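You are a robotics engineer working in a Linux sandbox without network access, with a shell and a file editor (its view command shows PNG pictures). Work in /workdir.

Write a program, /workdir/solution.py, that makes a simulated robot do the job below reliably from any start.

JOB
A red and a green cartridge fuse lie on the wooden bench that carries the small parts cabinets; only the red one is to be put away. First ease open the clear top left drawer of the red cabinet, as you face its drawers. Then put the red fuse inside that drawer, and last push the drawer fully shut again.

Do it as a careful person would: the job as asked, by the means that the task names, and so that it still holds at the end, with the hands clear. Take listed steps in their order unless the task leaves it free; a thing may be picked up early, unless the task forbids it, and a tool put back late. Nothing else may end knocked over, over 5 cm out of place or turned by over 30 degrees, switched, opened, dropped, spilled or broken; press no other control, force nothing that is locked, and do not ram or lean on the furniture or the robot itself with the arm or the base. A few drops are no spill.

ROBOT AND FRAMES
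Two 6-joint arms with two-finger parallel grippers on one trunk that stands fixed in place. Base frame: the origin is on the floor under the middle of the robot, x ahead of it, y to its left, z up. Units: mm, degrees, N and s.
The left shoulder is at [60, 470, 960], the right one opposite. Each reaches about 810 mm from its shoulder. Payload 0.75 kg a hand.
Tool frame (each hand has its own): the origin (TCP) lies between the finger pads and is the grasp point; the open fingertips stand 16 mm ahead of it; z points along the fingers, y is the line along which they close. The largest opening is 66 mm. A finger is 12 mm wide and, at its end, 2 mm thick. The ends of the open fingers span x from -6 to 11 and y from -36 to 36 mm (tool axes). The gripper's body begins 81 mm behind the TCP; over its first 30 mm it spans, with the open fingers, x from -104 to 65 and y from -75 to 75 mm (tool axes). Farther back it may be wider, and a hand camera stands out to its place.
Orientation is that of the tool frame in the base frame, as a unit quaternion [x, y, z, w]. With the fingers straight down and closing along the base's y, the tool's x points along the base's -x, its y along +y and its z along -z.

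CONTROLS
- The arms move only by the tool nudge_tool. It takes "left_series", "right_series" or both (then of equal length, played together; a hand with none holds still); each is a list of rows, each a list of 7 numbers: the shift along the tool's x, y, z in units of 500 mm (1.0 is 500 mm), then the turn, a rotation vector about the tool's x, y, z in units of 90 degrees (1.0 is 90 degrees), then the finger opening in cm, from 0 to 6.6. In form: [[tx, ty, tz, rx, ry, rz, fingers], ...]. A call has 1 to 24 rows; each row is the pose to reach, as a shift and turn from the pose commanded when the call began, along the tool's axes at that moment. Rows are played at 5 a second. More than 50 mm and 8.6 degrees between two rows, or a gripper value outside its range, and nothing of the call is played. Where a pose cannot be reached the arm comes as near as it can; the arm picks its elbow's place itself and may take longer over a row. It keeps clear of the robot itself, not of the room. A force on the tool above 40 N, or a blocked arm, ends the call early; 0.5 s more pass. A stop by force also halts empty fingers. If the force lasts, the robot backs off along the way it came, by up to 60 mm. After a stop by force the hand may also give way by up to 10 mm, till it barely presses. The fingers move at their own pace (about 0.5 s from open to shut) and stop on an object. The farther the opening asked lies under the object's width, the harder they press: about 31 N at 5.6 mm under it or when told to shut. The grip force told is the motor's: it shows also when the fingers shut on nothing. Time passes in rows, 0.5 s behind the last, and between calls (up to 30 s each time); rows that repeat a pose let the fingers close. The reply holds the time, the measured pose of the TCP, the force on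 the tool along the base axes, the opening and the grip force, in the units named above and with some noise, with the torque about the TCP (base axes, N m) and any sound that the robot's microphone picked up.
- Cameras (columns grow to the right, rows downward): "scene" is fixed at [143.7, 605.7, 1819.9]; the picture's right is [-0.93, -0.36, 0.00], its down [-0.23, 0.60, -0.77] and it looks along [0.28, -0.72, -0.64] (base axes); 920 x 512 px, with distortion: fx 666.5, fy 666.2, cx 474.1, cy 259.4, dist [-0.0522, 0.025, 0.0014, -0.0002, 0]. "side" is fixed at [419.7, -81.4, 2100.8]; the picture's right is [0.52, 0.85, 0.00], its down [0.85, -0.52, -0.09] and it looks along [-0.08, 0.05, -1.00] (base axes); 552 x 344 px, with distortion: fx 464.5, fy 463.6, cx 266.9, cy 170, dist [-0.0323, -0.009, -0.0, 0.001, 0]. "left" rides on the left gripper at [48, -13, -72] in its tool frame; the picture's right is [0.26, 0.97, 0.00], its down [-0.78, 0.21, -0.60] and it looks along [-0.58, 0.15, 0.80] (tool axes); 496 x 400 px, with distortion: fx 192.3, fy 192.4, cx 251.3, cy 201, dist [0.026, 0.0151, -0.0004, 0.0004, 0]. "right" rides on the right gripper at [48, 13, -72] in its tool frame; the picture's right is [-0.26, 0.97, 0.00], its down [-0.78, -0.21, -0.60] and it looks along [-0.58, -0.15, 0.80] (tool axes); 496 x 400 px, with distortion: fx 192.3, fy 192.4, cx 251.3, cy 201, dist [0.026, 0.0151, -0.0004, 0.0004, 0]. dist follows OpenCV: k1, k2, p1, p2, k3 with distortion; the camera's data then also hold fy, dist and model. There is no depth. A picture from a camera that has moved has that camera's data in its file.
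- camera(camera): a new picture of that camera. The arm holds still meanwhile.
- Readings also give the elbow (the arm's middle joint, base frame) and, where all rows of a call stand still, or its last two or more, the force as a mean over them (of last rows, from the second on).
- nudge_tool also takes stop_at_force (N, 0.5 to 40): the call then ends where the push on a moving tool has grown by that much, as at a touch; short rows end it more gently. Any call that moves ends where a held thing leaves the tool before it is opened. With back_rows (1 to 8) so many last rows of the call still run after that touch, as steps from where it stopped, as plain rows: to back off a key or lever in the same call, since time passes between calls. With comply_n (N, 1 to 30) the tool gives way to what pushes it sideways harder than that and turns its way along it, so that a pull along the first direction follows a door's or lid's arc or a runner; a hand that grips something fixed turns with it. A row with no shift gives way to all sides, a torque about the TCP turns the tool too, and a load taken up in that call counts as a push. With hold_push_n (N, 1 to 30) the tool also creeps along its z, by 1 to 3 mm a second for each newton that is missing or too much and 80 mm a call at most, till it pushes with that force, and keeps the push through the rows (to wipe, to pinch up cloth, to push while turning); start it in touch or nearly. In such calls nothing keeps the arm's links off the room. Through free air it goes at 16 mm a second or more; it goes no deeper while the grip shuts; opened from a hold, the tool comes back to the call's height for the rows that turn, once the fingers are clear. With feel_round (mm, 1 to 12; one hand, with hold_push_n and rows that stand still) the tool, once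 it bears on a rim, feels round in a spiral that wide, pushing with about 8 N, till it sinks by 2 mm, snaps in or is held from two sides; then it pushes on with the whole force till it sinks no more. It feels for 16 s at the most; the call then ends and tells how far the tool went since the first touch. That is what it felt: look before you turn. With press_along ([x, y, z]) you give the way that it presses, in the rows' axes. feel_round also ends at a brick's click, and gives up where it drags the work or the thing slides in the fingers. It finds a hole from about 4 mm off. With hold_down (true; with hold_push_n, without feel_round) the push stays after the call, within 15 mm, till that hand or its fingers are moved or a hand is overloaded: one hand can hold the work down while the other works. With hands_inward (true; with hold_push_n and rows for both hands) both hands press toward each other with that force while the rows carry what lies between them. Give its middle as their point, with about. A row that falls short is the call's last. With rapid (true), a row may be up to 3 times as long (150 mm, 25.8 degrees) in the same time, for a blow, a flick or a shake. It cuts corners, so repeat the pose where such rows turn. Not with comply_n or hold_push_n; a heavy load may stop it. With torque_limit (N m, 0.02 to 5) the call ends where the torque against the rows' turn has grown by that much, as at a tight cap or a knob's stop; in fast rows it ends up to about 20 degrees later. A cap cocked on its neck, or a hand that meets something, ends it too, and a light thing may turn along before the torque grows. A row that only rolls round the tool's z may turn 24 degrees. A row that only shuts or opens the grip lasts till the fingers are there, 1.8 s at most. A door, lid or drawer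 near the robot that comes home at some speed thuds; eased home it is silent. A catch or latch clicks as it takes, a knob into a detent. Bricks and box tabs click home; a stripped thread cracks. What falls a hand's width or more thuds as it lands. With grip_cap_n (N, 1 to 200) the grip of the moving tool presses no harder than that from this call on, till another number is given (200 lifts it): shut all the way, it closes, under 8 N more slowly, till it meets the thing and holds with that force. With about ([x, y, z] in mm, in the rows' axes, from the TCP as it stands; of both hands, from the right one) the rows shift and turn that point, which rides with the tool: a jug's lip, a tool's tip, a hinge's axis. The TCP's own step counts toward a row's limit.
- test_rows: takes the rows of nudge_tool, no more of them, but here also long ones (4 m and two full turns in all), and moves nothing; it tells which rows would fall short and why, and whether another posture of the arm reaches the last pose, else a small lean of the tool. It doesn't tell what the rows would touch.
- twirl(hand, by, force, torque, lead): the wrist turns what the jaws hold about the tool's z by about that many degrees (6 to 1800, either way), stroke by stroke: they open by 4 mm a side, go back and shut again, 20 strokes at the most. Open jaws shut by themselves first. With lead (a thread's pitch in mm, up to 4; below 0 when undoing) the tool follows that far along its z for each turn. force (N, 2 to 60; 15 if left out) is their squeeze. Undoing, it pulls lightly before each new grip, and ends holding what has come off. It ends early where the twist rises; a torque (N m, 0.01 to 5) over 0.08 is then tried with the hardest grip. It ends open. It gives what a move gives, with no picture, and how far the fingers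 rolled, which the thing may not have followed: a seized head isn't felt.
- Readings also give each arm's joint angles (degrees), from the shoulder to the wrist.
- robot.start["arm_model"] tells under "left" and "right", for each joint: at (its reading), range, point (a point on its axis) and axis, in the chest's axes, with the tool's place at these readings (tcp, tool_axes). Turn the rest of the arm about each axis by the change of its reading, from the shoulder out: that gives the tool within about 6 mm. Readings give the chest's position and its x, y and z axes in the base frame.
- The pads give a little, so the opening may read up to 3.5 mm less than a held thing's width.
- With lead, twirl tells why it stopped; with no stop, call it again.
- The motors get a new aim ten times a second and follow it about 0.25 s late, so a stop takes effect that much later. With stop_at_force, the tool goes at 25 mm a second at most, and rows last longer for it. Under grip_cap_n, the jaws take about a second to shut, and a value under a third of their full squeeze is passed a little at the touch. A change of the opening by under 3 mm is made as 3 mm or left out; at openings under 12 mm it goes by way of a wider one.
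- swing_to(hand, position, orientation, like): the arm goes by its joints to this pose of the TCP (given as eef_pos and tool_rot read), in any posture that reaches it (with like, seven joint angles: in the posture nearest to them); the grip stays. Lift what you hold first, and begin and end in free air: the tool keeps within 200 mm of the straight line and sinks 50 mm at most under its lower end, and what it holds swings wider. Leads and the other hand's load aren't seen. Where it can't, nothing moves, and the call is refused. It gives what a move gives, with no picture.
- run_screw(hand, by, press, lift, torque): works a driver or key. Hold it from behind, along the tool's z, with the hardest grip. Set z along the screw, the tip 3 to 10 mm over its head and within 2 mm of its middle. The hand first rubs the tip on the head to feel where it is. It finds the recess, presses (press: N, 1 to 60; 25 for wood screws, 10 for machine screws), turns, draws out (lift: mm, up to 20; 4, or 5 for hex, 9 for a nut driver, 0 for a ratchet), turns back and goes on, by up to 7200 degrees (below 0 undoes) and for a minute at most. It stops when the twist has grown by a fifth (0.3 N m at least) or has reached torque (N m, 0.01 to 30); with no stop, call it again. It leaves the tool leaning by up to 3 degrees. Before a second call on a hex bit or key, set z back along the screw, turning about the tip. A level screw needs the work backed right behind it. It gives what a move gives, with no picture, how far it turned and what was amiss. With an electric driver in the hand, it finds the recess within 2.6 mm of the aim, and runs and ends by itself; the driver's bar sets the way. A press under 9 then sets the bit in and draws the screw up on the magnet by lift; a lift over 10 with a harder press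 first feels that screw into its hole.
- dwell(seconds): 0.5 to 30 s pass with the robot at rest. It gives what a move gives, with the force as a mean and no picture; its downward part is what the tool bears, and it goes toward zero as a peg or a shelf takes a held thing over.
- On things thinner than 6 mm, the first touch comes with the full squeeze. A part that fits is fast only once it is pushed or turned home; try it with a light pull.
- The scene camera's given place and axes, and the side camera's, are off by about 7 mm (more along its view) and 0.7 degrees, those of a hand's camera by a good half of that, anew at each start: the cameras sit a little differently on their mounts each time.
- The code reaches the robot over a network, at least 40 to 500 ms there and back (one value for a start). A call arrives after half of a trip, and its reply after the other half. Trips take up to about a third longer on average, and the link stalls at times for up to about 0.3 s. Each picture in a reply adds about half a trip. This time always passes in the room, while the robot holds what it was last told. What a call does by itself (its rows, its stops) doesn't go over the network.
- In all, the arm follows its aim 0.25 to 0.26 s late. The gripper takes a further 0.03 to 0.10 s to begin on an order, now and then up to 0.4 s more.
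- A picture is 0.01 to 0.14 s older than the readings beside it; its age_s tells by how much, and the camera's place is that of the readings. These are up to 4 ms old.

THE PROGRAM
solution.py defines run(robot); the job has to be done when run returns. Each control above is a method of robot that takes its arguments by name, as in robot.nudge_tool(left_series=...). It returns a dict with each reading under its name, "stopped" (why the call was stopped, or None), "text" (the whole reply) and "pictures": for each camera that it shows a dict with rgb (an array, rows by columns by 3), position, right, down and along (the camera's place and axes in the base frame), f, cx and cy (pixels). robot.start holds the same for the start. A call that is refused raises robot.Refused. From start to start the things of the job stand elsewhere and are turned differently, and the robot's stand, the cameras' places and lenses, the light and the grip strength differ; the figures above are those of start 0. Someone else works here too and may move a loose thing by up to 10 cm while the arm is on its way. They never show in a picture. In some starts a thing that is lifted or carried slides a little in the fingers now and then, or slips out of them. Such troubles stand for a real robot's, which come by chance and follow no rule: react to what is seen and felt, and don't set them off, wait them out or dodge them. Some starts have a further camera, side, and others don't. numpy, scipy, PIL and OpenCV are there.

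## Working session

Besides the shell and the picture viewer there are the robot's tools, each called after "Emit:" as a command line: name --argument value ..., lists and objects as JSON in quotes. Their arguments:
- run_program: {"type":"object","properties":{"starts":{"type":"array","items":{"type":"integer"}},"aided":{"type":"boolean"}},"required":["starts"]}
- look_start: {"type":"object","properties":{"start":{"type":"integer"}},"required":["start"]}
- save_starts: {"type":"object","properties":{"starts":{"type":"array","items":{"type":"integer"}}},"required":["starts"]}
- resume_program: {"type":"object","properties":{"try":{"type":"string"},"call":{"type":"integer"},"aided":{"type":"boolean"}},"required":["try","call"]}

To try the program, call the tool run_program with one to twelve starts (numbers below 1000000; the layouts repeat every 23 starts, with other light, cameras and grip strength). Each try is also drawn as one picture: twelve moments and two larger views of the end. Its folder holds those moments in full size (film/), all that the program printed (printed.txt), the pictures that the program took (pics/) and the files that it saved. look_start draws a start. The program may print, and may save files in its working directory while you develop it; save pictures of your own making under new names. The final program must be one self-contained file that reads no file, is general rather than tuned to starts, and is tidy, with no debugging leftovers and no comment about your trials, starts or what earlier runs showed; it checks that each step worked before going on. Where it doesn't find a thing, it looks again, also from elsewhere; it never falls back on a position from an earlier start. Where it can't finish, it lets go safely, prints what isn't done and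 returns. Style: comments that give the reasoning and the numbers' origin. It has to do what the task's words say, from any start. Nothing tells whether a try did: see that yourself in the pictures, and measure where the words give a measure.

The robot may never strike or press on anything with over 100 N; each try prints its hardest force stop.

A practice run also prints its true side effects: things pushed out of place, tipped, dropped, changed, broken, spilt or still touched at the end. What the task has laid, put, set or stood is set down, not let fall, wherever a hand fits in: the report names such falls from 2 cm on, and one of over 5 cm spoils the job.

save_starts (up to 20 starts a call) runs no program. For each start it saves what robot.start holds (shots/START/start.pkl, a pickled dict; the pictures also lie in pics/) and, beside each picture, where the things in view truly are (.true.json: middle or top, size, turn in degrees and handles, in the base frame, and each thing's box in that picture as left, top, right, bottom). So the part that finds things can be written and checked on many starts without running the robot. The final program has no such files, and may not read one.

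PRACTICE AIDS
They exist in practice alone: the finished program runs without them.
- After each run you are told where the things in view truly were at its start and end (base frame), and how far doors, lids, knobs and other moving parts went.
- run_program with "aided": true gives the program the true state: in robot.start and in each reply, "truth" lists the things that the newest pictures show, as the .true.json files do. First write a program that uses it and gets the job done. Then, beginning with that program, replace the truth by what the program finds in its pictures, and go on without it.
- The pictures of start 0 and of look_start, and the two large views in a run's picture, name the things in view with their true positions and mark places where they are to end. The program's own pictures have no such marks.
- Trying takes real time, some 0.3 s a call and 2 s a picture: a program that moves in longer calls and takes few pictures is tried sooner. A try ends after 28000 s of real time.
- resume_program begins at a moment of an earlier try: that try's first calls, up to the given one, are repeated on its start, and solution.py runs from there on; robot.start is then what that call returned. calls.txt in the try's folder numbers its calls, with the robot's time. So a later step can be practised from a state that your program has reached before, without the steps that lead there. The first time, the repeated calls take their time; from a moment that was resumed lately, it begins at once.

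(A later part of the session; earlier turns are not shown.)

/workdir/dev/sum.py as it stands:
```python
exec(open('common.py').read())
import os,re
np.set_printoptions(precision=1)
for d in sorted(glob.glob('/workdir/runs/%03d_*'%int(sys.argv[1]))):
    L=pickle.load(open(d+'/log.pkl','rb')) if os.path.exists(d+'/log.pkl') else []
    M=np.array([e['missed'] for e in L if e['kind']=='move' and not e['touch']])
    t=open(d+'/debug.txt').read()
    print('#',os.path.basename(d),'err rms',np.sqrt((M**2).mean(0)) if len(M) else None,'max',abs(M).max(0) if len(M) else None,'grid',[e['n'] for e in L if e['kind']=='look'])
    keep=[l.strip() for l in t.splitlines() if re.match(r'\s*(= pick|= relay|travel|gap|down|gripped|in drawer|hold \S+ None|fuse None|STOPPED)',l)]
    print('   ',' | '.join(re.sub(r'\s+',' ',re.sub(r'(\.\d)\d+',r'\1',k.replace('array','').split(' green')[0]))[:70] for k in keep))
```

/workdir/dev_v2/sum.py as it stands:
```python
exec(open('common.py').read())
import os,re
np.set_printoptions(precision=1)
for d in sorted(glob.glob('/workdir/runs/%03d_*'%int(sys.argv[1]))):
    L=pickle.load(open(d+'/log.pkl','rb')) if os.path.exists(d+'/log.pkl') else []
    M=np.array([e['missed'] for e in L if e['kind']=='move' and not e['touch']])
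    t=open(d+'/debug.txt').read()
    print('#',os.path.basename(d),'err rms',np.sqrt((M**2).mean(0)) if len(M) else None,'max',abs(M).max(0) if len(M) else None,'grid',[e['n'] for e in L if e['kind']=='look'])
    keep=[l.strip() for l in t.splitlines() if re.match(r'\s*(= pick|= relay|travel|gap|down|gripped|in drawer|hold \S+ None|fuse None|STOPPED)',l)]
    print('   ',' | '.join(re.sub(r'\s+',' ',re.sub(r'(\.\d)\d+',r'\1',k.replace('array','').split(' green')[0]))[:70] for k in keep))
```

Emit:
run_program --starts '[239,460,461,462,463,464,465,466]'

```text
start 239: the program ran to its end; ended at 155 s after 65 calls; force stops 0; side effects: none; picture: runs/020_start239/film.png
truly, at the start (base frame, mm): top left connector cabinet drawer middle [613.0, -5.0, 1108.0], slid to 0.0 (shut 0.0, open 125.0); cartridge fuse middle [415.0, -6.0, 870.0], turned -22.0 degrees; top left terminal cabinet drawer middle [613.0, 445.0, 1108.0], slid to 0.0 (shut 0.0, open 125.0); second left terminal cabinet drawer middle [613.0, 445.0, 1035.0], slid to 0.0 (shut 0.0, open 125.0); top second terminal cabinet drawer middle [613.0, 348.0, 1108.0], slid to 0.0 (shut 0.0, open 125.0); wire nut middle [595.0, 366.0, 1030.0], turned 5.0 degrees; wire nut middle [601.0, -313.0, 1103.0], turned 2.0 degrees; second second terminal cabinet drawer middle [613.0, 348.0, 1035.0], slid to 0.0 (shut 0.0, open 125.0); wire nut middle [597.0, -313.0, 1030.0], turned -4.0 degrees; top right connector cabinet drawer middle [613.0, -296.0, 1108.0], slid to 0.0 (shut 0.0, open 125.0); wire nut middle [612.0, 331.0, 1030.0], turned -2.0 degrees; third left terminal cabinet drawer middle [613.0, 445.0, 962.0], slid to 0.0 (shut 0.0, open 125.0); second right connector cabinet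 drawer middle [613.0, -296.0, 1035.0], slid to 0.0 (shut 0.0, open 125.0); top third terminal cabinet drawer middle [613.0, 251.0, 1108.0], slid to 0.0 (shut 0.0, open 125.0); wire nut middle [601.0, 331.0, 957.0], turned 1.0 degrees; third second terminal cabinet drawer middle [613.0, 348.0, 962.0], slid to 0.0 (shut 0.0, open 125.0)
truly, at the end (base frame, mm): top left connector cabinet drawer middle [613.0, -5.0, 1108.0], slid to -0.0 (shut 0.0, open 125.0); cartridge fuse middle [615.0, -15.0, 1101.0], turned -6.0 degrees; top left connector cabinet drawer inside top [615.0, -5.0, 1091.0], turned -90.0 degrees; top left terminal cabinet drawer middle [613.0, 445.0, 1108.0], slid to 0.0 (shut 0.0, open 125.0); second left terminal cabinet drawer middle [613.0, 445.0, 1035.0], slid to 0.0 (shut 0.0, open 125.0); top second terminal cabinet drawer middle [613.0, 348.0, 1108.0], slid to 0.0 (shut 0.0, open 125.0); second second terminal cabinet drawer middle [613.0, 348.0, 1035.0], slid to 0.0 (shut 0.0, open 125.0); top right connector cabinet drawer middle [613.0, -296.0, 1108.0], slid to 0.0 (shut 0.0, open 125.0); third left terminal cabinet drawer middle [613.0, 445.0, 962.0], slid to 0.0 (shut 0.0, open 125.0); second right connector cabinet drawer middle [613.0, -296.0, 1035.0], slid to 0.0 (shut 0.0, open 125.0); top third terminal cabinet drawer middle [613.0, 251.0, 1108.0], slid to 0.0 (shut 0.0, open 125.0); third second terminal cabinet drawer middle [613.0, 348.0, 962.0], slid to 0.0 (shut 0.0, open 125.0); second third terminal cabinet drawer middle [613.0, 251.0, 1035.0], slid to 0.0 (shut 0.0, open 125.0); third right connector cabinet drawer middle [613.0, -296.0, 962.0], slid to 0.0 (shut 0.0, open 125.0); bottom left terminal cabinet drawer middle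 [613.0, 445.0, 889.0], slid to 0.0 (shut 0.0, open 125.0); top third connector cabinet drawer middle [613.0, -199.0, 1108.0], slid to 0.0 (shut 0.0, open 125.0)
truly, parts that move: top left connector cabinet drawer slides from 0 (shut) to 125 (open) mm: 0 at the start, 0 to 123.2 on the way, -0 at the end; top left terminal cabinet drawer slides from 0 (shut) to 125 (open) mm: 0 at the start, 0 to 0 on the way, 0 at the end; second left terminal cabinet drawer slides from 0 (shut) to 125 (open) mm: 0 at the start, 0 to 0 on the way, 0 at the end; top second terminal cabinet drawer slides from 0 (shut) to 125 (open) mm: 0 at the start, 0 to 0 on the way, 0 at the end; second second terminal cabinet drawer slides from 0 (shut) to 125 (open) mm: 0 at the start, 0 to 0 on the way, 0 at the end; top right connector cabinet drawer slides from 0 (shut) to 125 (open) mm: 0 at the start, 0 to 0 on the way, 0 at the end; third left terminal cabinet drawer slides from 0 (shut) to 125 (open) mm: 0 at the start, 0 to 0 on the way, 0 at the end; second right connector cabinet drawer slides from 0 (shut) to 125 (open) mm: 0 at the start, 0 to 0 on the way, 0 at the end

start 460: the program ran to its end; ended at 155 s after 65 calls; force stops 0; side effects: none; picture: runs/020_start460/film.png
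truly, at the start (base frame, mm): top left connector cabinet drawer middle [613.0, -55.0, 1108.0], slid to 0.0 (shut 0.0, open 125.0); cartridge fuse middle [420.0, -23.0, 870.0], turned -157.0 degrees; top left terminal cabinet drawer middle [613.0, 395.0, 1108.0], slid to 0.0 (shut 0.0, open 125.0); wire nut middle [601.0, -363.0, 1103.0], turned 2.0 degrees; wire nut middle [603.0, -328.0, 1103.0], turned 3.0 degrees; top right connector cabinet drawer middle [613.0, -346.0, 1108.0], slid to 0.0 (shut 0.0, open 125.0); wire nut middle [597.0, -363.0, 1030.0], turned -4.0 degrees; second left terminal cabinet drawer middle [613.0, 395.0, 1035.0], slid to 0.0 (shut 0.0, open 125.0); wire nut middle [595.0, 316.0, 1030.0], turned 5.0 degrees; second right connector cabinet drawer middle [613.0, -346.0, 1035.0], slid to 0.0 (shut 0.0, open 125.0); top second terminal cabinet drawer middle [613.0, 298.0, 1108.0], slid to 0.0 (shut 0.0, open 125.0); wire nut middle [610.0, -329.0, 1030.0], turned -5.0 degrees; third left terminal cabinet drawer middle [613.0, 395.0, 962.0], slid to 0.0 (shut 0.0, open 125.0); second second terminal cabinet drawer middle [613.0, 298.0, 1035.0], slid to 0.0 (shut 0.0, open 125.0); top third connector cabinet drawer middle [613.0, -249.0, 1108.0], slid to 0.0 (shut 0.0, open 125.0); third right connector cabinet drawer middle [613.0, -346.0, 962.0], slid to 0.0 (shut 0.0, open 125.0)
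truly, at the end (base frame, mm): top left connector cabinet drawer middle [613.0, -55.0, 1108.0], slid to -0.0 (shut 0.0, open 125.0); cartridge fuse middle [633.0, -75.0, 1101.0], turned 175.0 degrees; top left terminal cabinet drawer middle [613.0, 395.0, 1108.0], slid to 0.0 (shut 0.0, open 125.0); top right connector cabinet drawer middle [613.0, -346.0, 1108.0], slid to 0.0 (shut 0.0, open 125.0); second left terminal cabinet drawer middle [613.0, 395.0, 1035.0], slid to 0.0 (shut 0.0, open 125.0); wire nut middle [595.0, 316.0, 1030.0], turned 5.0 degrees; second right connector cabinet drawer middle [613.0, -346.0, 1035.0], slid to 0.0 (shut 0.0, open 125.0); top second terminal cabinet drawer middle [613.0, 298.0, 1108.0], slid to 0.0 (shut 0.0, open 125.0); third left terminal cabinet drawer middle [613.0, 395.0, 962.0], slid to 0.0 (shut 0.0, open 125.0); second second terminal cabinet drawer middle [613.0, 298.0, 1035.0], slid to 0.0 (shut 0.0, open 125.0); top third connector cabinet drawer middle [613.0, -249.0, 1108.0], slid to 0.0 (shut 0.0, open 125.0); third right connector cabinet drawer middle [613.0, -346.0, 962.0], slid to 0.0 (shut 0.0, open 125.0); second third connector cabinet drawer middle [613.0, -249.0, 1035.0], slid to 0.0 (shut 0.0, open 125.0); third second terminal cabinet drawer middle [613.0, 298.0, 962.0], slid to 0.0 (shut 0.0, open 125.0); top third terminal cabinet drawer middle [613.0, 201.0, 1108.0], slid to 0.0 (shut 0.0, open 125.0); bottom left terminal cabinet drawer middle [613.0, 395.0, 889.0], slid to 0.0 (shut 0.0, open 125.0)
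truly, parts that move: top left connector cabinet drawer slides from 0 (shut) to 125 (open) mm: 0 at the start, 0 to 121 on the way, -0 at the end; top left terminal cabinet drawer slides from 0 (shut) to 125 (open) mm: 0 at the start, 0 to 0 on the way, 0 at the end; top right connector cabinet drawer slides from 0 (shut) to 125 (open) mm: 0 at the start, 0 to 0 on the way, 0 at the end; second left terminal cabinet drawer slides from 0 (shut) to 125 (open) mm: 0 at the start, 0 to 0 on the way, 0 at the end; second right connector cabinet drawer slides from 0 (shut) to 125 (open) mm: 0 at the start, 0 to 0 on the way, 0 at the end; top second terminal cabinet drawer slides from 0 (shut) to 125 (open) mm: 0 at the start, 0 to 0 on the way, 0 at the end; third left terminal cabinet drawer slides from 0 (shut) to 125 (open) mm: 0 at the start, 0 to 0 on the way, 0 at the end; second second terminal cabinet drawer slides from 0 (shut) to 125 (open) mm: 0 at the start, 0 to 0 on the way, 0 at the end

start 461: the program ran to its end; ended at 256 s after 101 calls; force stops 0; side effects: none; picture: runs/020_start461/film.png
truly, at the start (base frame, mm): top left connector cabinet drawer middle [613.0, -55.0, 1108.0], slid to 0.0 (shut 0.0, open 125.0); cartridge fuse middle [436.0, 164.0, 870.0], turned 145.0 degrees; wire nut middle [601.0, -363.0, 1103.0], turned 2.0 degrees; top left terminal cabinet drawer middle [613.0, 395.0, 1108.0], slid to 0.0 (shut 0.0, open 125.0); top right connector cabinet drawer middle [613.0, -346.0, 1108.0], slid to 0.0 (shut 0.0, open 125.0); wire nut middle [597.0, -363.0, 1030.0], turned -4.0 degrees; second left terminal cabinet drawer middle [613.0, 395.0, 1035.0], slid to 0.0 (shut 0.0, open 125.0); second right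 connector cabinet drawer middle [613.0, -346.0, 1035.0], slid to 0.0 (shut 0.0, open 125.0); top second terminal cabinet drawer middle [613.0, 298.0, 1108.0], slid to 0.0 (shut 0.0, open 125.0); third left terminal cabinet drawer middle [613.0, 395.0, 962.0], slid to 0.0 (shut 0.0, open 125.0); second second terminal cabinet drawer middle [613.0, 298.0, 1035.0], slid to 0.0 (shut 0.0, open 125.0); cartridge fuse middle [440.0, 263.0, 870.0], turned -180.0 degrees; top third connector cabinet drawer middle [613.0, -249.0, 1108.0], slid to 0.0 (shut 0.0, open 125.0); third right connector cabinet drawer middle [613.0, -346.0, 962.0], slid to 0.0 (shut 0.0, open 125.0); second third connector cabinet drawer middle [613.0, -249.0, 1035.0], slid to 0.0 (shut 0.0, open 125.0); third second terminal cabinet drawer middle [613.0, 298.0, 962.0], slid to 0.0 (shut 0.0, open 125.0)
truly, at the end (base frame, mm): top left connector cabinet drawer middle [613.0, -55.0, 1108.0], slid to -0.0 (shut 0.0, open 125.0); cartridge fuse middle [602.0, -51.0, 1101.0], turned 1.0 degrees; top left terminal cabinet drawer middle [613.0, 395.0, 1108.0], slid to 0.0 (shut 0.0, open 125.0); top right connector cabinet drawer middle [613.0, -346.0, 1108.0], slid to 0.0 (shut 0.0, open 125.0); second left terminal cabinet drawer middle [613.0, 395.0, 1035.0], slid to 0.0 (shut 0.0, open 125.0); second right connector cabinet drawer middle [613.0, -346.0, 1035.0], slid to 0.0 (shut 0.0, open 125.0); top second terminal cabinet drawer middle [613.0, 298.0, 1108.0], slid to 0.0 (shut 0.0, open 125.0); third left terminal cabinet drawer middle [613.0, 395.0, 962.0], slid to 0.0 (shut 0.0, open 125.0); second second terminal cabinet drawer middle [613.0, 298.0, 1035.0], slid to 0.0 (shut 0.0, open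 125.0); cartridge fuse middle [440.0, 263.0, 870.0], turned -180.0 degrees; top third connector cabinet drawer middle [613.0, -249.0, 1108.0], slid to 0.0 (shut 0.0, open 125.0); third right connector cabinet drawer middle [613.0, -346.0, 962.0], slid to 0.0 (shut 0.0, open 125.0); second third connector cabinet drawer middle [613.0, -249.0, 1035.0], slid to 0.0 (shut 0.0, open 125.0); third second terminal cabinet drawer middle [613.0, 298.0, 962.0], slid to 0.0 (shut 0.0, open 125.0); top third terminal cabinet drawer middle [613.0, 201.0, 1108.0], slid to 0.0 (shut 0.0, open 125.0); bottom left terminal cabinet drawer middle [613.0, 395.0, 889.0], slid to 0.0 (shut 0.0, open 125.0)
truly, parts that move: top left connector cabinet drawer slides from 0 (shut) to 125 (open) mm: 0 at the start, 0 to 123.7 on the way, -0 at the end; top left terminal cabinet drawer slides from 0 (shut) to 125 (open) mm: 0 at the start, 0 to 0 on the way, 0 at the end; top right connector cabinet drawer slides from 0 (shut) to 125 (open) mm: 0 at the start, 0 to 0 on the way, 0 at the end; second left terminal cabinet drawer slides from 0 (shut) to 125 (open) mm: 0 at the start, 0 to 0 on the way, 0 at the end; second right connector cabinet drawer slides from 0 (shut) to 125 (open) mm: 0 at the start, 0 to 0 on the way, 0 at the end; top second terminal cabinet drawer slides from 0 (shut) to 125 (open) mm: 0 at the start, 0 to 0 on the way, 0 at the end; third left terminal cabinet drawer slides from 0 (shut) to 125 (open) mm: 0 at the start, 0 to 0 on the way, 0 at the end; second second terminal cabinet drawer slides from 0 (shut) to 125 (open) mm: 0 at the start, 0 to 0 on the way, 0 at the end

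start 462: the program ran to its end; ended at 213 s after 95 calls; force stops 1, the hardest at 40 N; side effects: none; picture: runs/020_start462/film.png
truly, at the start (base frame, mm): top left connector cabinet drawer middle [613.0, -55.0, 1108.0], slid to 0.0 (shut 0.0, open 125.0); cartridge fuse middle [448.0, -62.0, 870.0], turned -166.0 degrees; top left terminal cabinet drawer middle [613.0, 395.0, 1108.0], slid to 0.0 (shut 0.0, open 125.0); wire nut middle [601.0, -363.0, 1103.0], turned 2.0 degrees; wire nut middle [603.0, -328.0, 1103.0], turned 3.0 degrees; top right connector cabinet drawer middle [613.0, -346.0, 1108.0], slid to 0.0 (shut 0.0, open 125.0); second left terminal cabinet drawer middle [613.0, 395.0, 1035.0], slid to 0.0 (shut 0.0, open 125.0); wire nut middle [597.0, -363.0, 1030.0], turned -4.0 degrees; top second terminal cabinet drawer middle [613.0, 298.0, 1108.0], slid to 0.0 (shut 0.0, open 125.0); second right connector cabinet drawer middle [613.0, -346.0, 1035.0], slid to 0.0 (shut 0.0, open 125.0); wire nut middle [610.0, -329.0, 1030.0], turned -5.0 degrees; second second terminal cabinet drawer middle [613.0, 298.0, 1035.0], slid to 0.0 (shut 0.0, open 125.0); third left terminal cabinet drawer middle [613.0, 395.0, 962.0], slid to 0.0 (shut 0.0, open 125.0); top third connector cabinet drawer middle [613.0, -249.0, 1108.0], slid to 0.0 (shut 0.0, open 125.0); third right connector cabinet drawer middle [613.0, -346.0, 962.0], slid to 0.0 (shut 0.0, open 125.0); third second terminal cabinet drawer middle [613.0, 298.0, 962.0], slid to 0.0 (shut 0.0, open 125.0)
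truly, at the end (base frame, mm): top left connector cabinet drawer middle [613.0, -55.0, 1108.0], slid to -0.0 (shut 0.0, open 125.0); cartridge fuse middle [636.0, -59.0, 1101.0], turned -171.0 degrees; top left terminal cabinet drawer middle [613.0, 395.0, 1108.0], slid to 0.0 (shut 0.0, open 125.0); top right connector cabinet drawer middle [613.0, -346.0, 1108.0], slid to 0.0 (shut 0.0, open 125.0); second left terminal cabinet drawer middle [613.0, 395.0, 1035.0], slid to 0.0 (shut 0.0, open 125.0); top second terminal cabinet drawer middle [613.0, 298.0, 1108.0], slid to 0.0 (shut 0.0, open 125.0); second right connector cabinet drawer middle [613.0, -346.0, 1035.0], slid to 0.0 (shut 0.0, open 125.0); second second terminal cabinet drawer middle [613.0, 298.0, 1035.0], slid to 0.0 (shut 0.0, open 125.0); third left terminal cabinet drawer middle [613.0, 395.0, 962.0], slid to 0.0 (shut 0.0, open 125.0); top third connector cabinet drawer middle [613.0, -249.0, 1108.0], slid to 0.0 (shut 0.0, open 125.0); third right connector cabinet drawer middle [613.0, -346.0, 962.0], slid to 0.0 (shut 0.0, open 125.0); second third connector cabinet drawer middle [613.0, -249.0, 1035.0], slid to 0.0 (shut 0.0, open 125.0); third second terminal cabinet drawer middle [613.0, 298.0, 962.0], slid to 0.0 (shut 0.0, open 125.0); top third terminal cabinet drawer middle [613.0, 201.0, 1108.0], slid to 0.0 (shut 0.0, open 125.0); bottom left terminal cabinet drawer middle [613.0, 395.0, 889.0], slid to 0.0 (shut 0.0, open 125.0); wire nut middle [607.0, 184.0, 1103.0], turned -3.0 degrees
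truly, parts that move: top left connector cabinet drawer slides from 0 (shut) to 125 (open) mm: 0 at the start, 0 to 124.8 on the way, -0 at the end; top left terminal cabinet drawer slides from 0 (shut) to 125 (open) mm: 0 at the start, 0 to 0 on the way, 0 at the end; top right connector cabinet drawer slides from 0 (shut) to 125 (open) mm: 0 at the start, 0 to 0 on the way, 0 at the end; second left terminal cabinet drawer slides from 0 (shut) to 125 (open) mm: 0 at the start, 0 to 0 on the way, 0 at the end; top second terminal cabinet drawer slides from 0 (shut) to 125 (open) mm: 0 at the start, 0 to 0 on the way, 0 at the end; second right connector cabinet drawer slides from 0 (shut) to 125 (open) mm: 0 at the start, 0 to 0 on the way, 0 at the end; second second terminal cabinet drawer slides from 0 (shut) to 125 (open) mm: 0 at the start, 0 to 0 on the way, 0 at the end; third left terminal cabinet drawer slides from 0 (shut) to 125 (open) mm: 0 at the start, 0 to 0 on the way, 0 at the end
  STOPPED stopped in row 5 (right hand): the force on the tool passed its limit at 40 N (the readings are from after the stop); the commanded pose is now the measured one [-57.   7.   8.]

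start 463: the program ran to its end; ended at 250 s after 105 calls; force stops 0; side effects: none; picture: runs/020_start463/film.png
truly, at the start (base frame, mm): top left connector cabinet drawer middle [563.0, -5.0, 1108.0], slid to 0.0 (shut 0.0, open 125.0); cartridge fuse middle [349.0, 173.0, 870.0], turned 104.0 degrees; top left terminal cabinet drawer middle [563.0, 445.0, 1108.0], slid to 0.0 (shut 0.0, open 125.0); second left terminal cabinet drawer middle [563.0, 445.0, 1035.0], slid to 0.0 (shut 0.0, open 125.0); top second terminal cabinet drawer middle [563.0, 348.0, 1108.0], slid to 0.0 (shut 0.0, open 125.0); wire nut middle [545.0, 366.0, 1030.0], turned 5.0 degrees; second second terminal cabinet drawer middle [563.0, 348.0, 1035.0], slid to 0.0 (shut 0.0, open 125.0); cartridge fuse middle [390.0, 374.0, 870.0], turned -180.0 degrees; top right connector cabinet drawer middle [563.0, -296.0, 1108.0], slid to 0.0 (shut 0.0, open 125.0); third left terminal cabinet drawer middle [563.0, 445.0, 962.0], slid to 0.0 (shut 0.0, open 125.0); second right connector cabinet drawer middle [563.0, -296.0, 1035.0], slid to 0.0 (shut 0.0, open 125.0); top third terminal cabinet drawer middle [563.0, 251.0, 1108.0], slid to 0.0 (shut 0.0, open 125.0); third second terminal cabinet drawer middle [563.0, 348.0, 962.0], slid to 0.0 (shut 0.0, open 125.0); wire nut middle [557.0, 234.0, 1103.0], turned -3.0 degrees; second third terminal cabinet drawer middle [563.0, 251.0, 1035.0], slid to 0.0 (shut 0.0, open 125.0); wire nut middle [551.0, 234.0, 1030.0], turned -1.0 degrees
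truly, at the end (base frame, mm): top left connector cabinet drawer middle [563.0, -5.0, 1108.0], slid to -0.0 (shut 0.0, open 125.0); cartridge fuse middle [548.0, 5.0, 1101.0], turned 5.0 degrees; top left terminal cabinet drawer middle [563.0, 445.0, 1108.0], slid to 0.0 (shut 0.0, open 125.0); second left terminal cabinet drawer middle [563.0, 445.0, 1035.0], slid to 0.0 (shut 0.0, open 125.0); top second terminal cabinet drawer middle [563.0, 348.0, 1108.0], slid to 0.0 (shut 0.0, open 125.0); second second terminal cabinet drawer middle [563.0, 348.0, 1035.0], slid to 0.0 (shut 0.0, open 125.0); cartridge fuse middle [390.0, 374.0, 870.0], turned -180.0 degrees; top right connector cabinet drawer middle [563.0, -296.0, 1108.0], slid to 0.0 (shut 0.0, open 125.0); third left terminal cabinet drawer middle [563.0, 445.0, 962.0], slid to 0.0 (shut 0.0, open 125.0); second right connector cabinet drawer middle [563.0, -296.0, 1035.0], slid to 0.0 (shut 0.0, open 125.0); top third terminal cabinet drawer middle [563.0, 251.0, 1108.0], slid to 0.0 (shut 0.0, open 125.0); third second terminal cabinet drawer middle [563.0, 348.0, 962.0], slid to 0.0 (shut 0.0, open 125.0); second third terminal cabinet drawer middle [563.0, 251.0, 1035.0], slid to 0.0 (shut 0.0, open 125.0); third right connector cabinet drawer middle [563.0, -296.0, 962.0], slid to 0.0 (shut 0.0, open 125.0); bottom left terminal cabinet drawer middle [563.0, 445.0, 889.0], slid to 0.0 (shut 0.0, open 125.0); top third connector cabinet drawer middle [563.0, -199.0, 1108.0], slid to 0.0 (shut 0.0, open 125.0)
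truly, parts that move: top left connector cabinet drawer slides from 0 (shut) to 125 (open) mm: 0 at the start, 0 to 124.2 on the way, -0 at the end; top left terminal cabinet drawer slides from 0 (shut) to 125 (open) mm: 0 at the start, 0 to 0 on the way, 0 at the end; second left terminal cabinet drawer slides from 0 (shut) to 125 (open) mm: 0 at the start, 0 to 0 on the way, 0 at the end; top second terminal cabinet drawer slides from 0 (shut) to 125 (open) mm: 0 at the start, 0 to 0 on the way, 0 at the end; second second terminal cabinet drawer slides from 0 (shut) to 125 (open) mm: 0 at the start, 0 to 0 on the way, 0 at the end; top right connector cabinet drawer slides from 0 (shut) to 125 (open) mm: 0 at the start, 0 to 0 on the way, 0 at the end; third left terminal cabinet drawer slides from 0 (shut) to 125 (open) mm: 0 at the start, 0 to 0 on the way, 0 at the end; second right connector cabinet drawer slides from 0 (shut) to 125 (open) mm: 0 at the start, 0 to 0 on the way, 0 at the end

start 464: the program ran to its end; ended at 162 s after 70 calls; force stops 0; side effects: none; picture: runs/020_start464/film.png
truly, at the start (base frame, mm): top left connector cabinet drawer middle [563.0, -5.0, 1108.0], slid to 0.0 (shut 0.0, open 125.0); cartridge fuse middle [340.0, -60.0, 870.0], turned 26.0 degrees; top left terminal cabinet drawer middle [563.0, 445.0, 1108.0], slid to 0.0 (shut 0.0, open 125.0); second left terminal cabinet drawer middle [563.0, 445.0, 1035.0], slid to 0.0 (shut 0.0, open 125.0); top second terminal cabinet drawer middle [563.0, 348.0, 1108.0], slid to 0.0 (shut 0.0, open 125.0); wire nut middle [545.0, 366.0, 1030.0], turned 5.0 degrees; second second terminal cabinet drawer middle [563.0, 348.0, 1035.0], slid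 to 0.0 (shut 0.0, open 125.0); top right connector cabinet drawer middle [563.0, -296.0, 1108.0], slid to 0.0 (shut 0.0, open 125.0); third left terminal cabinet drawer middle [563.0, 445.0, 962.0], slid to 0.0 (shut 0.0, open 125.0); second right connector cabinet drawer middle [563.0, -296.0, 1035.0], slid to 0.0 (shut 0.0, open 125.0); top third terminal cabinet drawer middle [563.0, 251.0, 1108.0], slid to 0.0 (shut 0.0, open 125.0); third second terminal cabinet drawer middle [563.0, 348.0, 962.0], slid to 0.0 (shut 0.0, open 125.0); wire nut middle [557.0, 234.0, 1103.0], turned -3.0 degrees; second third terminal cabinet drawer middle [563.0, 251.0, 1035.0], slid to 0.0 (shut 0.0, open 125.0); wire nut middle [551.0, 234.0, 1030.0], turned -1.0 degrees; third right connector cabinet drawer middle [563.0, -296.0, 962.0], slid to 0.0 (shut 0.0, open 125.0)
truly, at the end (base frame, mm): top left connector cabinet drawer middle [563.0, -5.0, 1108.0], slid to -0.0 (shut 0.0, open 125.0); cartridge fuse middle [554.0, 6.0, 1101.0], turned 10.0 degrees; top left terminal cabinet drawer middle [563.0, 445.0, 1108.0], slid to 0.0 (shut 0.0, open 125.0); second left terminal cabinet drawer middle [563.0, 445.0, 1035.0], slid to 0.0 (shut 0.0, open 125.0); top second terminal cabinet drawer middle [563.0, 348.0, 1108.0], slid to 0.0 (shut 0.0, open 125.0); wire nut middle [545.0, 366.0, 1030.0], turned 5.0 degrees; second second terminal cabinet drawer middle [563.0, 348.0, 1035.0], slid to 0.0 (shut 0.0, open 125.0); top right connector cabinet drawer middle [563.0, -296.0, 1108.0], slid to 0.0 (shut 0.0, open 125.0); third left terminal cabinet drawer middle [563.0, 445.0, 962.0], slid to 0.0 (shut 0.0, open 125.0); second right connector cabinet drawer middle [563.0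, -296.0, 1035.0], slid to 0.0 (shut 0.0, open 125.0); top third terminal cabinet drawer middle [563.0, 251.0, 1108.0], slid to 0.0 (shut 0.0, open 125.0); third second terminal cabinet drawer middle [563.0, 348.0, 962.0], slid to 0.0 (shut 0.0, open 125.0); wire nut middle [557.0, 234.0, 1103.0], turned -3.0 degrees; second third terminal cabinet drawer middle [563.0, 251.0, 1035.0], slid to 0.0 (shut 0.0, open 125.0); wire nut middle [551.0, 234.0, 1030.0], turned -1.0 degrees; third right connector cabinet drawer middle [563.0, -296.0, 962.0], slid to 0.0 (shut 0.0, open 125.0)
truly, parts that move: top left connector cabinet drawer slides from 0 (shut) to 125 (open) mm: 0 at the start, 0 to 122.6 on the way, -0 at the end; top left terminal cabinet drawer slides from 0 (shut) to 125 (open) mm: 0 at the start, 0 to 0 on the way, 0 at the end; second left terminal cabinet drawer slides from 0 (shut) to 125 (open) mm: 0 at the start, 0 to 0 on the way, 0 at the end; top second terminal cabinet drawer slides from 0 (shut) to 125 (open) mm: 0 at the start, 0 to 0 on the way, 0 at the end; second second terminal cabinet drawer slides from 0 (shut) to 125 (open) mm: 0 at the start, 0 to 0 on the way, 0 at the end; top right connector cabinet drawer slides from 0 (shut) to 125 (open) mm: 0 at the start, 0 to 0 on the way, 0 at the end; third left terminal cabinet drawer slides from 0 (shut) to 125 (open) mm: 0 at the start, 0 to 0 on the way, 0 at the end; second right connector cabinet drawer slides from 0 (shut) to 125 (open) mm: 0 at the start, 0 to 0 on the way, 0 at the end

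start 465: the program ran to its end; ended at 267 s after 101 calls; force stops 0; side effects: none; picture: runs/020_start465/film.png
truly, at the start (base frame, mm): top left connector cabinet drawer middle [613.0, -255.0, 1108.0], slid to 0.0 (shut 0.0, open 125.0); cartridge fuse middle [462.0, 77.0, 870.0], turned 77.0 degrees; wire nut middle [603.0, -528.0, 1103.0], turned 3.0 degrees; top third connector cabinet drawer middle [613.0, -449.0, 1108.0], slid to 0.0 (shut 0.0, open 125.0); wire nut middle [601.0, -563.0, 1103.0], turned 2.0 degrees; top right connector cabinet drawer middle [613.0, -546.0, 1108.0], slid to 0.0 (shut 0.0, open 125.0); wire nut middle [600.0, -432.0, 1030.0], turned 2.0 degrees; wire nut middle [605.0, -465.0, 1030.0], turned 6.0 degrees; wire nut middle [597.0, -563.0, 1030.0], turned -4.0 degrees; second third connector cabinet drawer middle [613.0, -449.0, 1035.0], slid to 0.0 (shut 0.0, open 125.0); top second connector cabinet drawer middle [613.0, -352.0, 1108.0], slid to 0.0 (shut 0.0, open 125.0); wire nut middle [610.0, -529.0, 1030.0], turned -5.0 degrees; wire nut middle [597.0, -369.0, 1030.0], turned -4.0 degrees; second right connector cabinet drawer middle [613.0, -546.0, 1035.0], slid to 0.0 (shut 0.0, open 125.0); second second connector cabinet drawer middle [613.0, -352.0, 1035.0], slid to 0.0 (shut 0.0, open 125.0); wire nut middle [602.0, -431.0, 957.0], turned 6.0 degrees
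truly, at the end (base frame, mm): top left connector cabinet drawer middle [613.0, -255.0, 1108.0], slid to -0.0 (shut 0.0, open 125.0); cartridge fuse middle [595.0, -255.0, 1101.0], turned 5.0 degrees; wire nut middle [603.0, -528.0, 1103.0], turned 3.0 degrees; top third connector cabinet drawer middle [613.0, -449.0, 1108.0], slid to 0.0 (shut 0.0, open 125.0); wire nut middle [601.0, -563.0, 1103.0], turned 2.0 degrees; top right connector cabinet drawer middle [613.0, -546.0, 1108.0], slid to 0.0 (shut 0.0, open 125.0); wire nut middle [605.0, -465.0, 1030.0], turned 6.0 degrees; wire nut middle [597.0, -563.0, 1030.0], turned -4.0 degrees; second third connector cabinet drawer middle [613.0, -449.0, 1035.0], slid to 0.0 (shut 0.0, open 125.0); top second connector cabinet drawer middle [613.0, -352.0, 1108.0], slid to 0.0 (shut 0.0, open 125.0); wire nut middle [610.0, -529.0, 1030.0], turned -5.0 degrees; second right connector cabinet drawer middle [613.0, -546.0, 1035.0], slid to 0.0 (shut 0.0, open 125.0); second second connector cabinet drawer middle [613.0, -352.0, 1035.0], slid to 0.0 (shut 0.0, open 125.0); wire nut middle [607.0, -466.0, 957.0], turned -5.0 degrees; third third connector cabinet drawer middle [613.0, -449.0, 962.0], slid to 0.0 (shut 0.0, open 125.0); third right connector cabinet drawer middle [613.0, -546.0, 962.0], slid to 0.0 (shut 0.0, open 125.0)
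truly, parts that move: top left connector cabinet drawer slides from 0 (shut) to 125 (open) mm: 0 at the start, 0 to 120.3 on the way, -0 at the end; top third connector cabinet drawer slides from 0 (shut) to 125 (open) mm: 0 at the start, 0 to 0 on the way, 0 at the end; top right connector cabinet drawer slides from 0 (shut) to 125 (open) mm: 0 at the start, 0 to 0 on the way, 0 at the end; second third connector cabinet drawer slides from 0 (shut) to 125 (open) mm: 0 at the start, 0 to 0 on the way, 0 at the end; top second connector cabinet drawer slides from 0 (shut) to 125 (open) mm: 0 at the start, 0 to 0 on the way, 0 at the end; second right connector cabinet drawer slides from 0 (shut) to 125 (open) mm: 0 at the start, 0 to 0 on the way, 0 at the end; second second connector cabinet drawer slides from 0 (shut) to 125 (open) mm: 0 at the start, 0 to 0 on the way, 0 at the end; top right terminal cabinet drawer slides from 0 (shut) to 125 (open) mm: 0 at the start, 0 to 0 on the way, 0 at the end
  LOST at [-111.  316. -163.]
  STOPPED stopped in row 8 (right hand): the held thing left the tool; the commanded pose is now the measured one [-111.  316. -163.]

start 466: the program ran to its end; ended at 205 s after 79 calls; force stops 0; side effects: none; picture: runs/020_start466/film.png
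truly, at the start (base frame, mm): top left connector cabinet drawer middle [613.0, -55.0, 1108.0], slid to 0.0 (shut 0.0, open 125.0); cartridge fuse middle [486.0, -82.0, 870.0], turned 158.0 degrees; wire nut middle [601.0, -363.0, 1103.0], turned 2.0 degrees; top left terminal cabinet drawer middle [613.0, 395.0, 1108.0], slid to 0.0 (shut 0.0, open 125.0); top right connector cabinet drawer middle [613.0, -346.0, 1108.0], slid to 0.0 (shut 0.0, open 125.0); wire nut middle [597.0, -363.0, 1030.0], turned -4.0 degrees; second left terminal cabinet drawer middle [613.0, 395.0, 1035.0], slid to 0.0 (shut 0.0, open 125.0); second right connector cabinet drawer middle [613.0, -346.0, 1035.0], slid to 0.0 (shut 0.0, open 125.0); top second terminal cabinet drawer middle [613.0, 298.0, 1108.0], slid to 0.0 (shut 0.0, open 125.0); third left terminal cabinet drawer middle [613.0, 395.0, 962.0], slid to 0.0 (shut 0.0, open 125.0); second second terminal cabinet drawer middle [613.0, 298.0, 1035.0], slid to 0.0 (shut 0.0, open 125.0); top third connector cabinet drawer middle [613.0, -249.0, 1108.0], slid to 0.0 (shut 0.0, open 125.0); third right connector cabinet drawer middle [613.0, -346.0, 962.0], slid to 0.0 (shut 0.0, open 125.0); second third connector cabinet drawer middle [613.0, -249.0, 1035.0], slid to 0.0 (shut 0.0, open 125.0); third second terminal cabinet drawer middle [613.0, 298.0, 962.0], slid to 0.0 (shut 0.0, open 125.0); top third terminal cabinet drawer middle [613.0, 201.0, 1108.0], slid to 0.0 (shut 0.0, open 125.0)
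truly, at the end (base frame, mm): top left connector cabinet drawer middle [613.0, -55.0, 1108.0], slid to -0.0 (shut 0.0, open 125.0); cartridge fuse middle [606.0, -48.0, 1101.0], turned -175.0 degrees; top left terminal cabinet drawer middle [613.0, 395.0, 1108.0], slid to 0.0 (shut 0.0, open 125.0); top right connector cabinet drawer middle [613.0, -346.0, 1108.0], slid to 0.0 (shut 0.0, open 125.0); second left terminal cabinet drawer middle [613.0, 395.0, 1035.0], slid to 0.0 (shut 0.0, open 125.0); second right connector cabinet drawer middle [613.0, -346.0, 1035.0], slid to 0.0 (shut 0.0, open 125.0); top second terminal cabinet drawer middle [613.0, 298.0, 1108.0], slid to 0.0 (shut 0.0, open 125.0); third left terminal cabinet drawer middle [613.0, 395.0, 962.0], slid to 0.0 (shut 0.0, open 125.0); second second terminal cabinet drawer middle [613.0, 298.0, 1035.0], slid to 0.0 (shut 0.0, open 125.0); top third connector cabinet drawer middle [613.0, -249.0, 1108.0], slid to 0.0 (shut 0.0, open 125.0); third right connector cabinet drawer middle [613.0, -346.0, 962.0], slid to 0.0 (shut 0.0, open 125.0); second third connector cabinet drawer middle [613.0, -249.0, 1035.0], slid to 0.0 (shut 0.0, open 125.0); third second terminal cabinet drawer middle [613.0, 298.0, 962.0], slid to 0.0 (shut 0.0, open 125.0); top third terminal cabinet drawer middle [613.0, 201.0, 1108.0], slid to 0.0 (shut 0.0, open 125.0); bottom left terminal cabinet drawer middle [613.0, 395.0, 889.0], slid to 0.0 (shut 0.0, open 125.0); second third terminal cabinet drawer middle [613.0, 201.0, 1035.0], slid to 0.0 (shut 0.0, open 125.0)
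truly, parts that move: top left connector cabinet drawer slides from 0 (shut) to 125 (open) mm: 0 at the start, 0 to 122.3 on the way, -0 at the end; top left terminal cabinet drawer slides from 0 (shut) to 125 (open) mm: 0 at the start, 0 to 0 on the way, 0 at the end; top right connector cabinet drawer slides from 0 (shut) to 125 (open) mm: 0 at the start, 0 to 0 on the way, 0 at the end; second left terminal cabinet drawer slides from 0 (shut) to 125 (open) mm: 0 at the start, 0 to 0 on the way, 0 at the end; second right connector cabinet drawer slides from 0 (shut) to 125 (open) mm: 0 at the start, 0 to 0 on the way, 0 at the end; top second terminal cabinet drawer slides from 0 (shut) to 125 (open) mm: 0 at the start, 0 to 0 on the way, 0 at the end; third left terminal cabinet drawer slides from 0 (shut) to 125 (open) mm: 0 at the start, 0 to 0 on the way, 0 at the end; second second terminal cabinet drawer slides from 0 (shut) to 125 (open) mm: 0 at the start, 0 to 0 on the way, 0 at the end
```

```bash
cd /workdir/dev; python sum.py 20; cd ../runs; ls 020_start460; head -c 1500 020_start460/calls.txt; grep -il "thud\|click" 0[12]*/calls.txt | head; cat ../dev/m1.txt
```

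```text
# 020_start239 err rms [0.4 0.5 2. ] max [0.7 1.  5.1] grid [218, 211, 78, 70, 37, 0, 0, 44, 49, 33, 117, 104, 47, 48]
    travel 3.6 121.6 2.5 | fuse None | = pick left True [-114.7 14. -250.2] [337.9 38.5 0.2] | gripped 16.6 [ 0.6 -0. 2.1] | down [-0.5 -0.7 0.9] | in drawer (([-49.8, -10.7, -22. ]), -7) [(0.9, 0.2, True)] | gap 2.4 True
# 020_start460 err rms [0.6 0.8 2.1] max [1.3 1.4 4.8] grid [140, 129, 99, 36, 0, 0, 27, 32, 0, 115, 103, 77, 85]
    travel 1.2 120.9 2.6 | fuse None | = pick right True [-136.4 39.1 -250.3] [23.4 38.1 -0.1] | gripped 16.6 [0.5 1.8 2.7] | down [-0.8 0.2 1.1] | in drawer (([-59.1, 5.6, -26.3]), -4) [(0.8, 0.5, True)] | gap 0.8 True
# 020_start461 err rms [0.7 0.7 1.1] max [1.4 1.7 2.5] grid [254, 136, 123, 229, 120, 42, 29, 120, 25, 71, 0, 0, 66, 46, 51, 154, 146, 99, 97]
    fuse None | travel 2.2 123.5 2.5 | = pick left False [-109.4 218.9 -246.3] [140.2 -8.3 -5.8] | gripped 16.2 [ 0.3 -0.9 2. ] | = relay to [-114.2 90.1 -242.9] [ 43.5 -6.1 -10.3] | = pick right True [-108.6 135.9 -251.6] [32. 37.9 0.1] | gripped 16.5 [0.4 1.2 3. ] | down [-0.3 -0. -2. ] | in drawer (([-59.8, 2.1, -25. ]), 2) [(0.9, 0.5, True)] | gap 0.1 True
# 020_start462 err rms [0.6 1.1 3. ] max [1.3 2.6 6.1] grid [234, 132, 110, 149, 106, 89, 0, 214, 79, 0, 0, 25, 0, 0, 165, 159, 95, 97]
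    travel 3.3 120.5 2.6 | fuse None | = pick right True [ -98.2 3.9 -250. ] [14. 38. 0.] | fuse None | fuse None | fuse None | = pick right True [-105.7 -87.3 -249.1] [17.4 37.7 -0.3] | gripped 16.6 [2.3 0.7 5.6] | down [-0.3 0.1 -2.3] | STOPPED stopped in row 5 (right hand): the force on the tool passed it | in drawer (([-64.1, 6.5, -28.6]), 9) [(0.7, 0.9, True)] | gap 1.2 True
# 020_start463 err rms [0.7 0.9 2.1] max [1.6 2.2 3.9] grid [228, 149, 121, 164, 121, 0, 0, 102, 0, 0, 0, 0, 43, 30, 30, 150, 138, 94, 91]
    fuse None | travel 2.4 124.5 2.7 | = pick left False [-137.8 178.6 -250.8] [103.7 17.2 0.1] | gripped 16.6 [ 1.1 -0.5 3. ] | = relay to [-116.7 116.2 -242.6] [31.8 14.6 0.4] | = pick right True [-116.9 105.3 -253.4] [25.4 38. 0. ] | gripped 16.8 [0.2 2. 2.3] | down [-1.2 -1.1 2. ] | in drawer (([-66.6, 8.2, -22.9]), 6) [(0.8, 1.0, True)] | gap -0.5 True
# 020_start464 err rms [0.7 1.5 3. ] max [2.7 3.7 8.7] grid [229, 132, 119, 0, 0, 0, 66, 44, 0, 146, 134, 96, 90]
    fuse None | travel 4.0 122.4 2.6 | = pick right True [-152.3 -60.8 -249.3] [25.1 38. -0.5] | gripped 16.5 [0.7 0.5 1.2] | down [-1.5 -0.6 2. ] | in drawer (([-57.5, 9.1, -27. ]), 10) [(0.9, 0.9, True)] | gap 0.0 True
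# 020_start465 err rms [1.  0.9 1.5] max [2.1 1.6 4.1] grid [354, 150, 124, 67, 0, 29, 29, 75, 70, 80, 54, 0, 0, 0, 31, 0, 0, 153, 147, 105, 105]
    travel 3.4 120.2 2.7 | = pick right True [ -90.1 354.1 -249.4] [77.1 39. -6.9] | gripped 16.3 [0.7 1.4 5.2] | STOPPED stopped in row 8 (right hand): the held thing left the tool; t | in drawer None [(1.0, 0.9, True)] | in drawer None [(1.0, 0.9, True)] | in drawer None [(1.0, 0.9, True)] | in drawer None [(1.0, 0.9, True)] | = pick right True [-135.6 353.9 -249. ] [114.7 39.4 -6.4] | gripped 16.3 [2.2 1. 3.2] | down [ 1.1 -1.5 4.9] | in drawer (([-60.6, -1.9, -22.7]), 5) [(0.9, 0.8, True)] | gap -1.0 True
# 020_start466 err rms [0.8 1.  2.9] max [1.4 2.2 8.3] grid [210, 138, 122, 122, 27, 224, 130, 0, 25, 31, 36, 36, 162, 147, 99, 90]
    travel 1.8 122.2 2.6 | fuse None | = pick right True [ -46.7 -40.2 -250.5] [337.5 41.4 2.1] | fuse None | fuse None | fuse None | = pick right True [ -60.6 39. -255.9] [342.6 38.2 0.3] | gripped 16.7 [1.3 1.2 2.1] | down [ 0.1 -0.6 -4.7] | in drawer (([-53.8, 5.9, -26. ]), 6) [(0.9, 0.3, True)] | gap -1.6 True
calls.txt
debug.txt
film
film.png
log.pkl
pics
printed.txt
solution.py
1 0.8 s swing_to
2 5.1 s nudge_tool
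3 5.2 s camera
4 11.3 s nudge_tool
5 16.5 s nudge_tool
6 21.8 s nudge_tool
7 21.9 s camera
8 24.3 s nudge_tool
9 24.4 s camera
10 26.4 s nudge_tool
11 28.3 s nudge_tool
12 30.1 s nudge_tool
13 31.9 s nudge_tool
14 34.4 s nudge_tool
15 35.8 s nudge_tool
16 41.1 s nudge_tool
17 43.7 s nudge_tool
18 45.1 s nudge_tool
19 48.0 s nudge_tool
20 48.1 s camera
21 48.4 s camera
22 53.6 s nudge_tool
23 58.2 s nudge_tool
24 58.3 s camera
25 62.1 s nudge_tool
26 65.1 s nudge_tool
27 65.2 s camera
28 67.4 s nudge_tool
29 70.0 s nudge_tool
30 71.9 s nudge_tool
31 73.8 s nudge_tool
32 75.2 s nudge_tool
33 78.0 s nudge_tool
34 78.1 s camera
35 82.4 s nudge_tool
36 86.3 s nudge_tool
37 86.4 s camera
38 88.6 s nudge_tool
39 92.5 s nudge_tool
40 92.7 s camera
41 95.5 s nudge_tool
42 97.5 s nudge_tool
43 99.3 s nudge_tool
44 104.8 s nudge_tool
45 106.6 s nudge_tool
46 106.8 s camera
47 111.3 s nudge_tool
48 115.7 s nudge_tool
49 115.8 s camera
50 118.4 s nudge_tool
51 118.5 s camera
52 120.5 s nudge_tool
53 123.8 s nudge_tool
54 127.0 s nudge_tool
55 127.2 s camera
56 129.5 s nudge_tool
57 131.4 s nudge_tool
58 133.2 s nudge_tool
59 135.0 s nudge_tool
60 136.9 s nudge_tool
61 137.0 s camera
62 140.0 s nudge_tool
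63 145.2 s nudge_tool
64 150.2 s nudge_tool
65 155.1 s nudge_tool
0 0 O[540 -55] red[-120   32] -157 green[-106  236] r r(75) D4(23) travel=15 arms=427 local=14 x=-149 lower=4 eff 1 rows 335 2s 
1 1 O[540 -55] red[-104  219] 145 green[-94 302] r l(76)>r(34) D4(23) travel=16 arms=353 local=14 x=-143 lower=4 eff 1 rows 551 3s 
2 2 O[540 -55] red[-92  -7] -166 green[-100   92] r r(77) D5(23) travel=15 arms=369 local=14 x=-144 lower=4 eff 1 rows 342 2s 
3 3 O[490  -5] red[-141  178] 104 green[-99 375] r l(73)>r(39) D8(21) travel=18 arms=293 local=14 x=-198 lower=3 eff 1 rows 557 3s 
4 4 O[490  -5] red[-150  -55] 25 green[-99 155] r r(95) D7(21) travel=16 arms=467 local=14 x=-163 lower=4 eff 1 rows 329 1s 
5 5 O[ 540 -255] red[-78 332] 77 green[-96 456] r r(47) D2(72) travel=17 arms=490 local=11 x=-128 lower=4 eff 1 rows 454 2s 
6 6 O[540 -55] red[-54 -27] 158 green[-99 135] r r(55) D4(23) travel=15 arms=422 local=13 x=-148 lower=4 eff 1 rows 349 2s 
7 7 O[540  -5] red[-146  133] 64 green[-39 283] r r(44) D14(16) travel=21 arms=305 local=14 x=-151 lower=1 eff 1 rows 362 1s 
8 8 O[490  -5] red[-146  356] 29 green[-103  405] r l(112)>r(38) D8(20) travel=18 arms=337 local=8 x=-167 lower=3 eff 1 rows 573 3s 
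9 9 O[540  -5] red[-125   -1] -22 green[-105  151] r r(39) D14(16) travel=19 arms=357 local=14 x=-148 lower=2 eff 1 rows 278 1s 
10 10 O[490  -5] red[-117   30] 70 green[-107  207] r r(76) D7(21) travel=15 arms=447 local=14 x=-138 lower=3 eff 1 rows 457 2s 
11 11 O[490 -55] red[-166  224] -54 green[-90 398] r l(66)>r(63) D2(32) travel=17 arms=365 local=14 x=-209 lower=4 eff 1 rows 544 2s 
12 12 O[490  -5] red[-76  41] 11 green[-97 177] r r(52) D9(21) travel=17 arms=333 local=14 x=-152 lower=3 eff 1 rows 350 2s 
13 13 O[490  -5] red[-88 167] 170 green[-95 407] r l(88)>r(36) D8(20) travel=18 arms=298 local=14 x=-180 lower=3 eff 1 rows 573 3s 
14 14 O[540  45] red[-59 -57] -73 green[-100  114] l l(70)>l(102) D6(21) travel=16 arms=517 local=14 x=-198 lower=4 eff 1 rows 439 2s 
15 15 O[540 -55] red[-144   27] 72 green[-104  235] r r(83) D5(23) travel=15 arms=527 local=14 x=-148 lower=4 eff 1 rows 443 1s 
16 16 O[ 540 -105] red[-100   29] 41 green[-49 270] r r(88) D2(37) travel=19 arms=388 local=14 x=-132 lower=4 eff 1 rows 349 2s 
17 17 O[590 -55] red[-126  -55] -14 green[-94 194] r r(71) D14(19) travel=19 arms=525 local=14 x=-144 lower=2 eff 1 rows 338 1s 
18 18 O[540 -55] red[-136   83] 154 green[-89 179] r r(25) D4(23) travel=15 arms=401 local=14 x=-151 lower=3 eff 1 rows 338 2s 
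19 19 O[590 -55] red[-172  247] 93 green[-99 414] r l(57)>r(39) D14(20) travel=19 arms=436 local=14 x=-204 lower=3 eff 1 rows 547 3s 
20 20 O[490  -5] red[-106  -22] -1 green[-101  130] r r(69) D7(20) travel=16 arms=376 local=14 x=-153 lower=4 eff 1 rows 341 2s 
21 21 O[540 -55] red[-136 -105] -130 green[-95 109] r r(107) D4(23) travel=15 arms=495 local=14 x=-146 lower=4 eff 1 rows 454 1s 
22 22 O[540 -55] red[-44 105] 56 green[-112  243] r r(51)>r(77) D4(23) travel=16 arms=358 local=12 x=-256 lower=4 eff 1 rows 400 3s 
```

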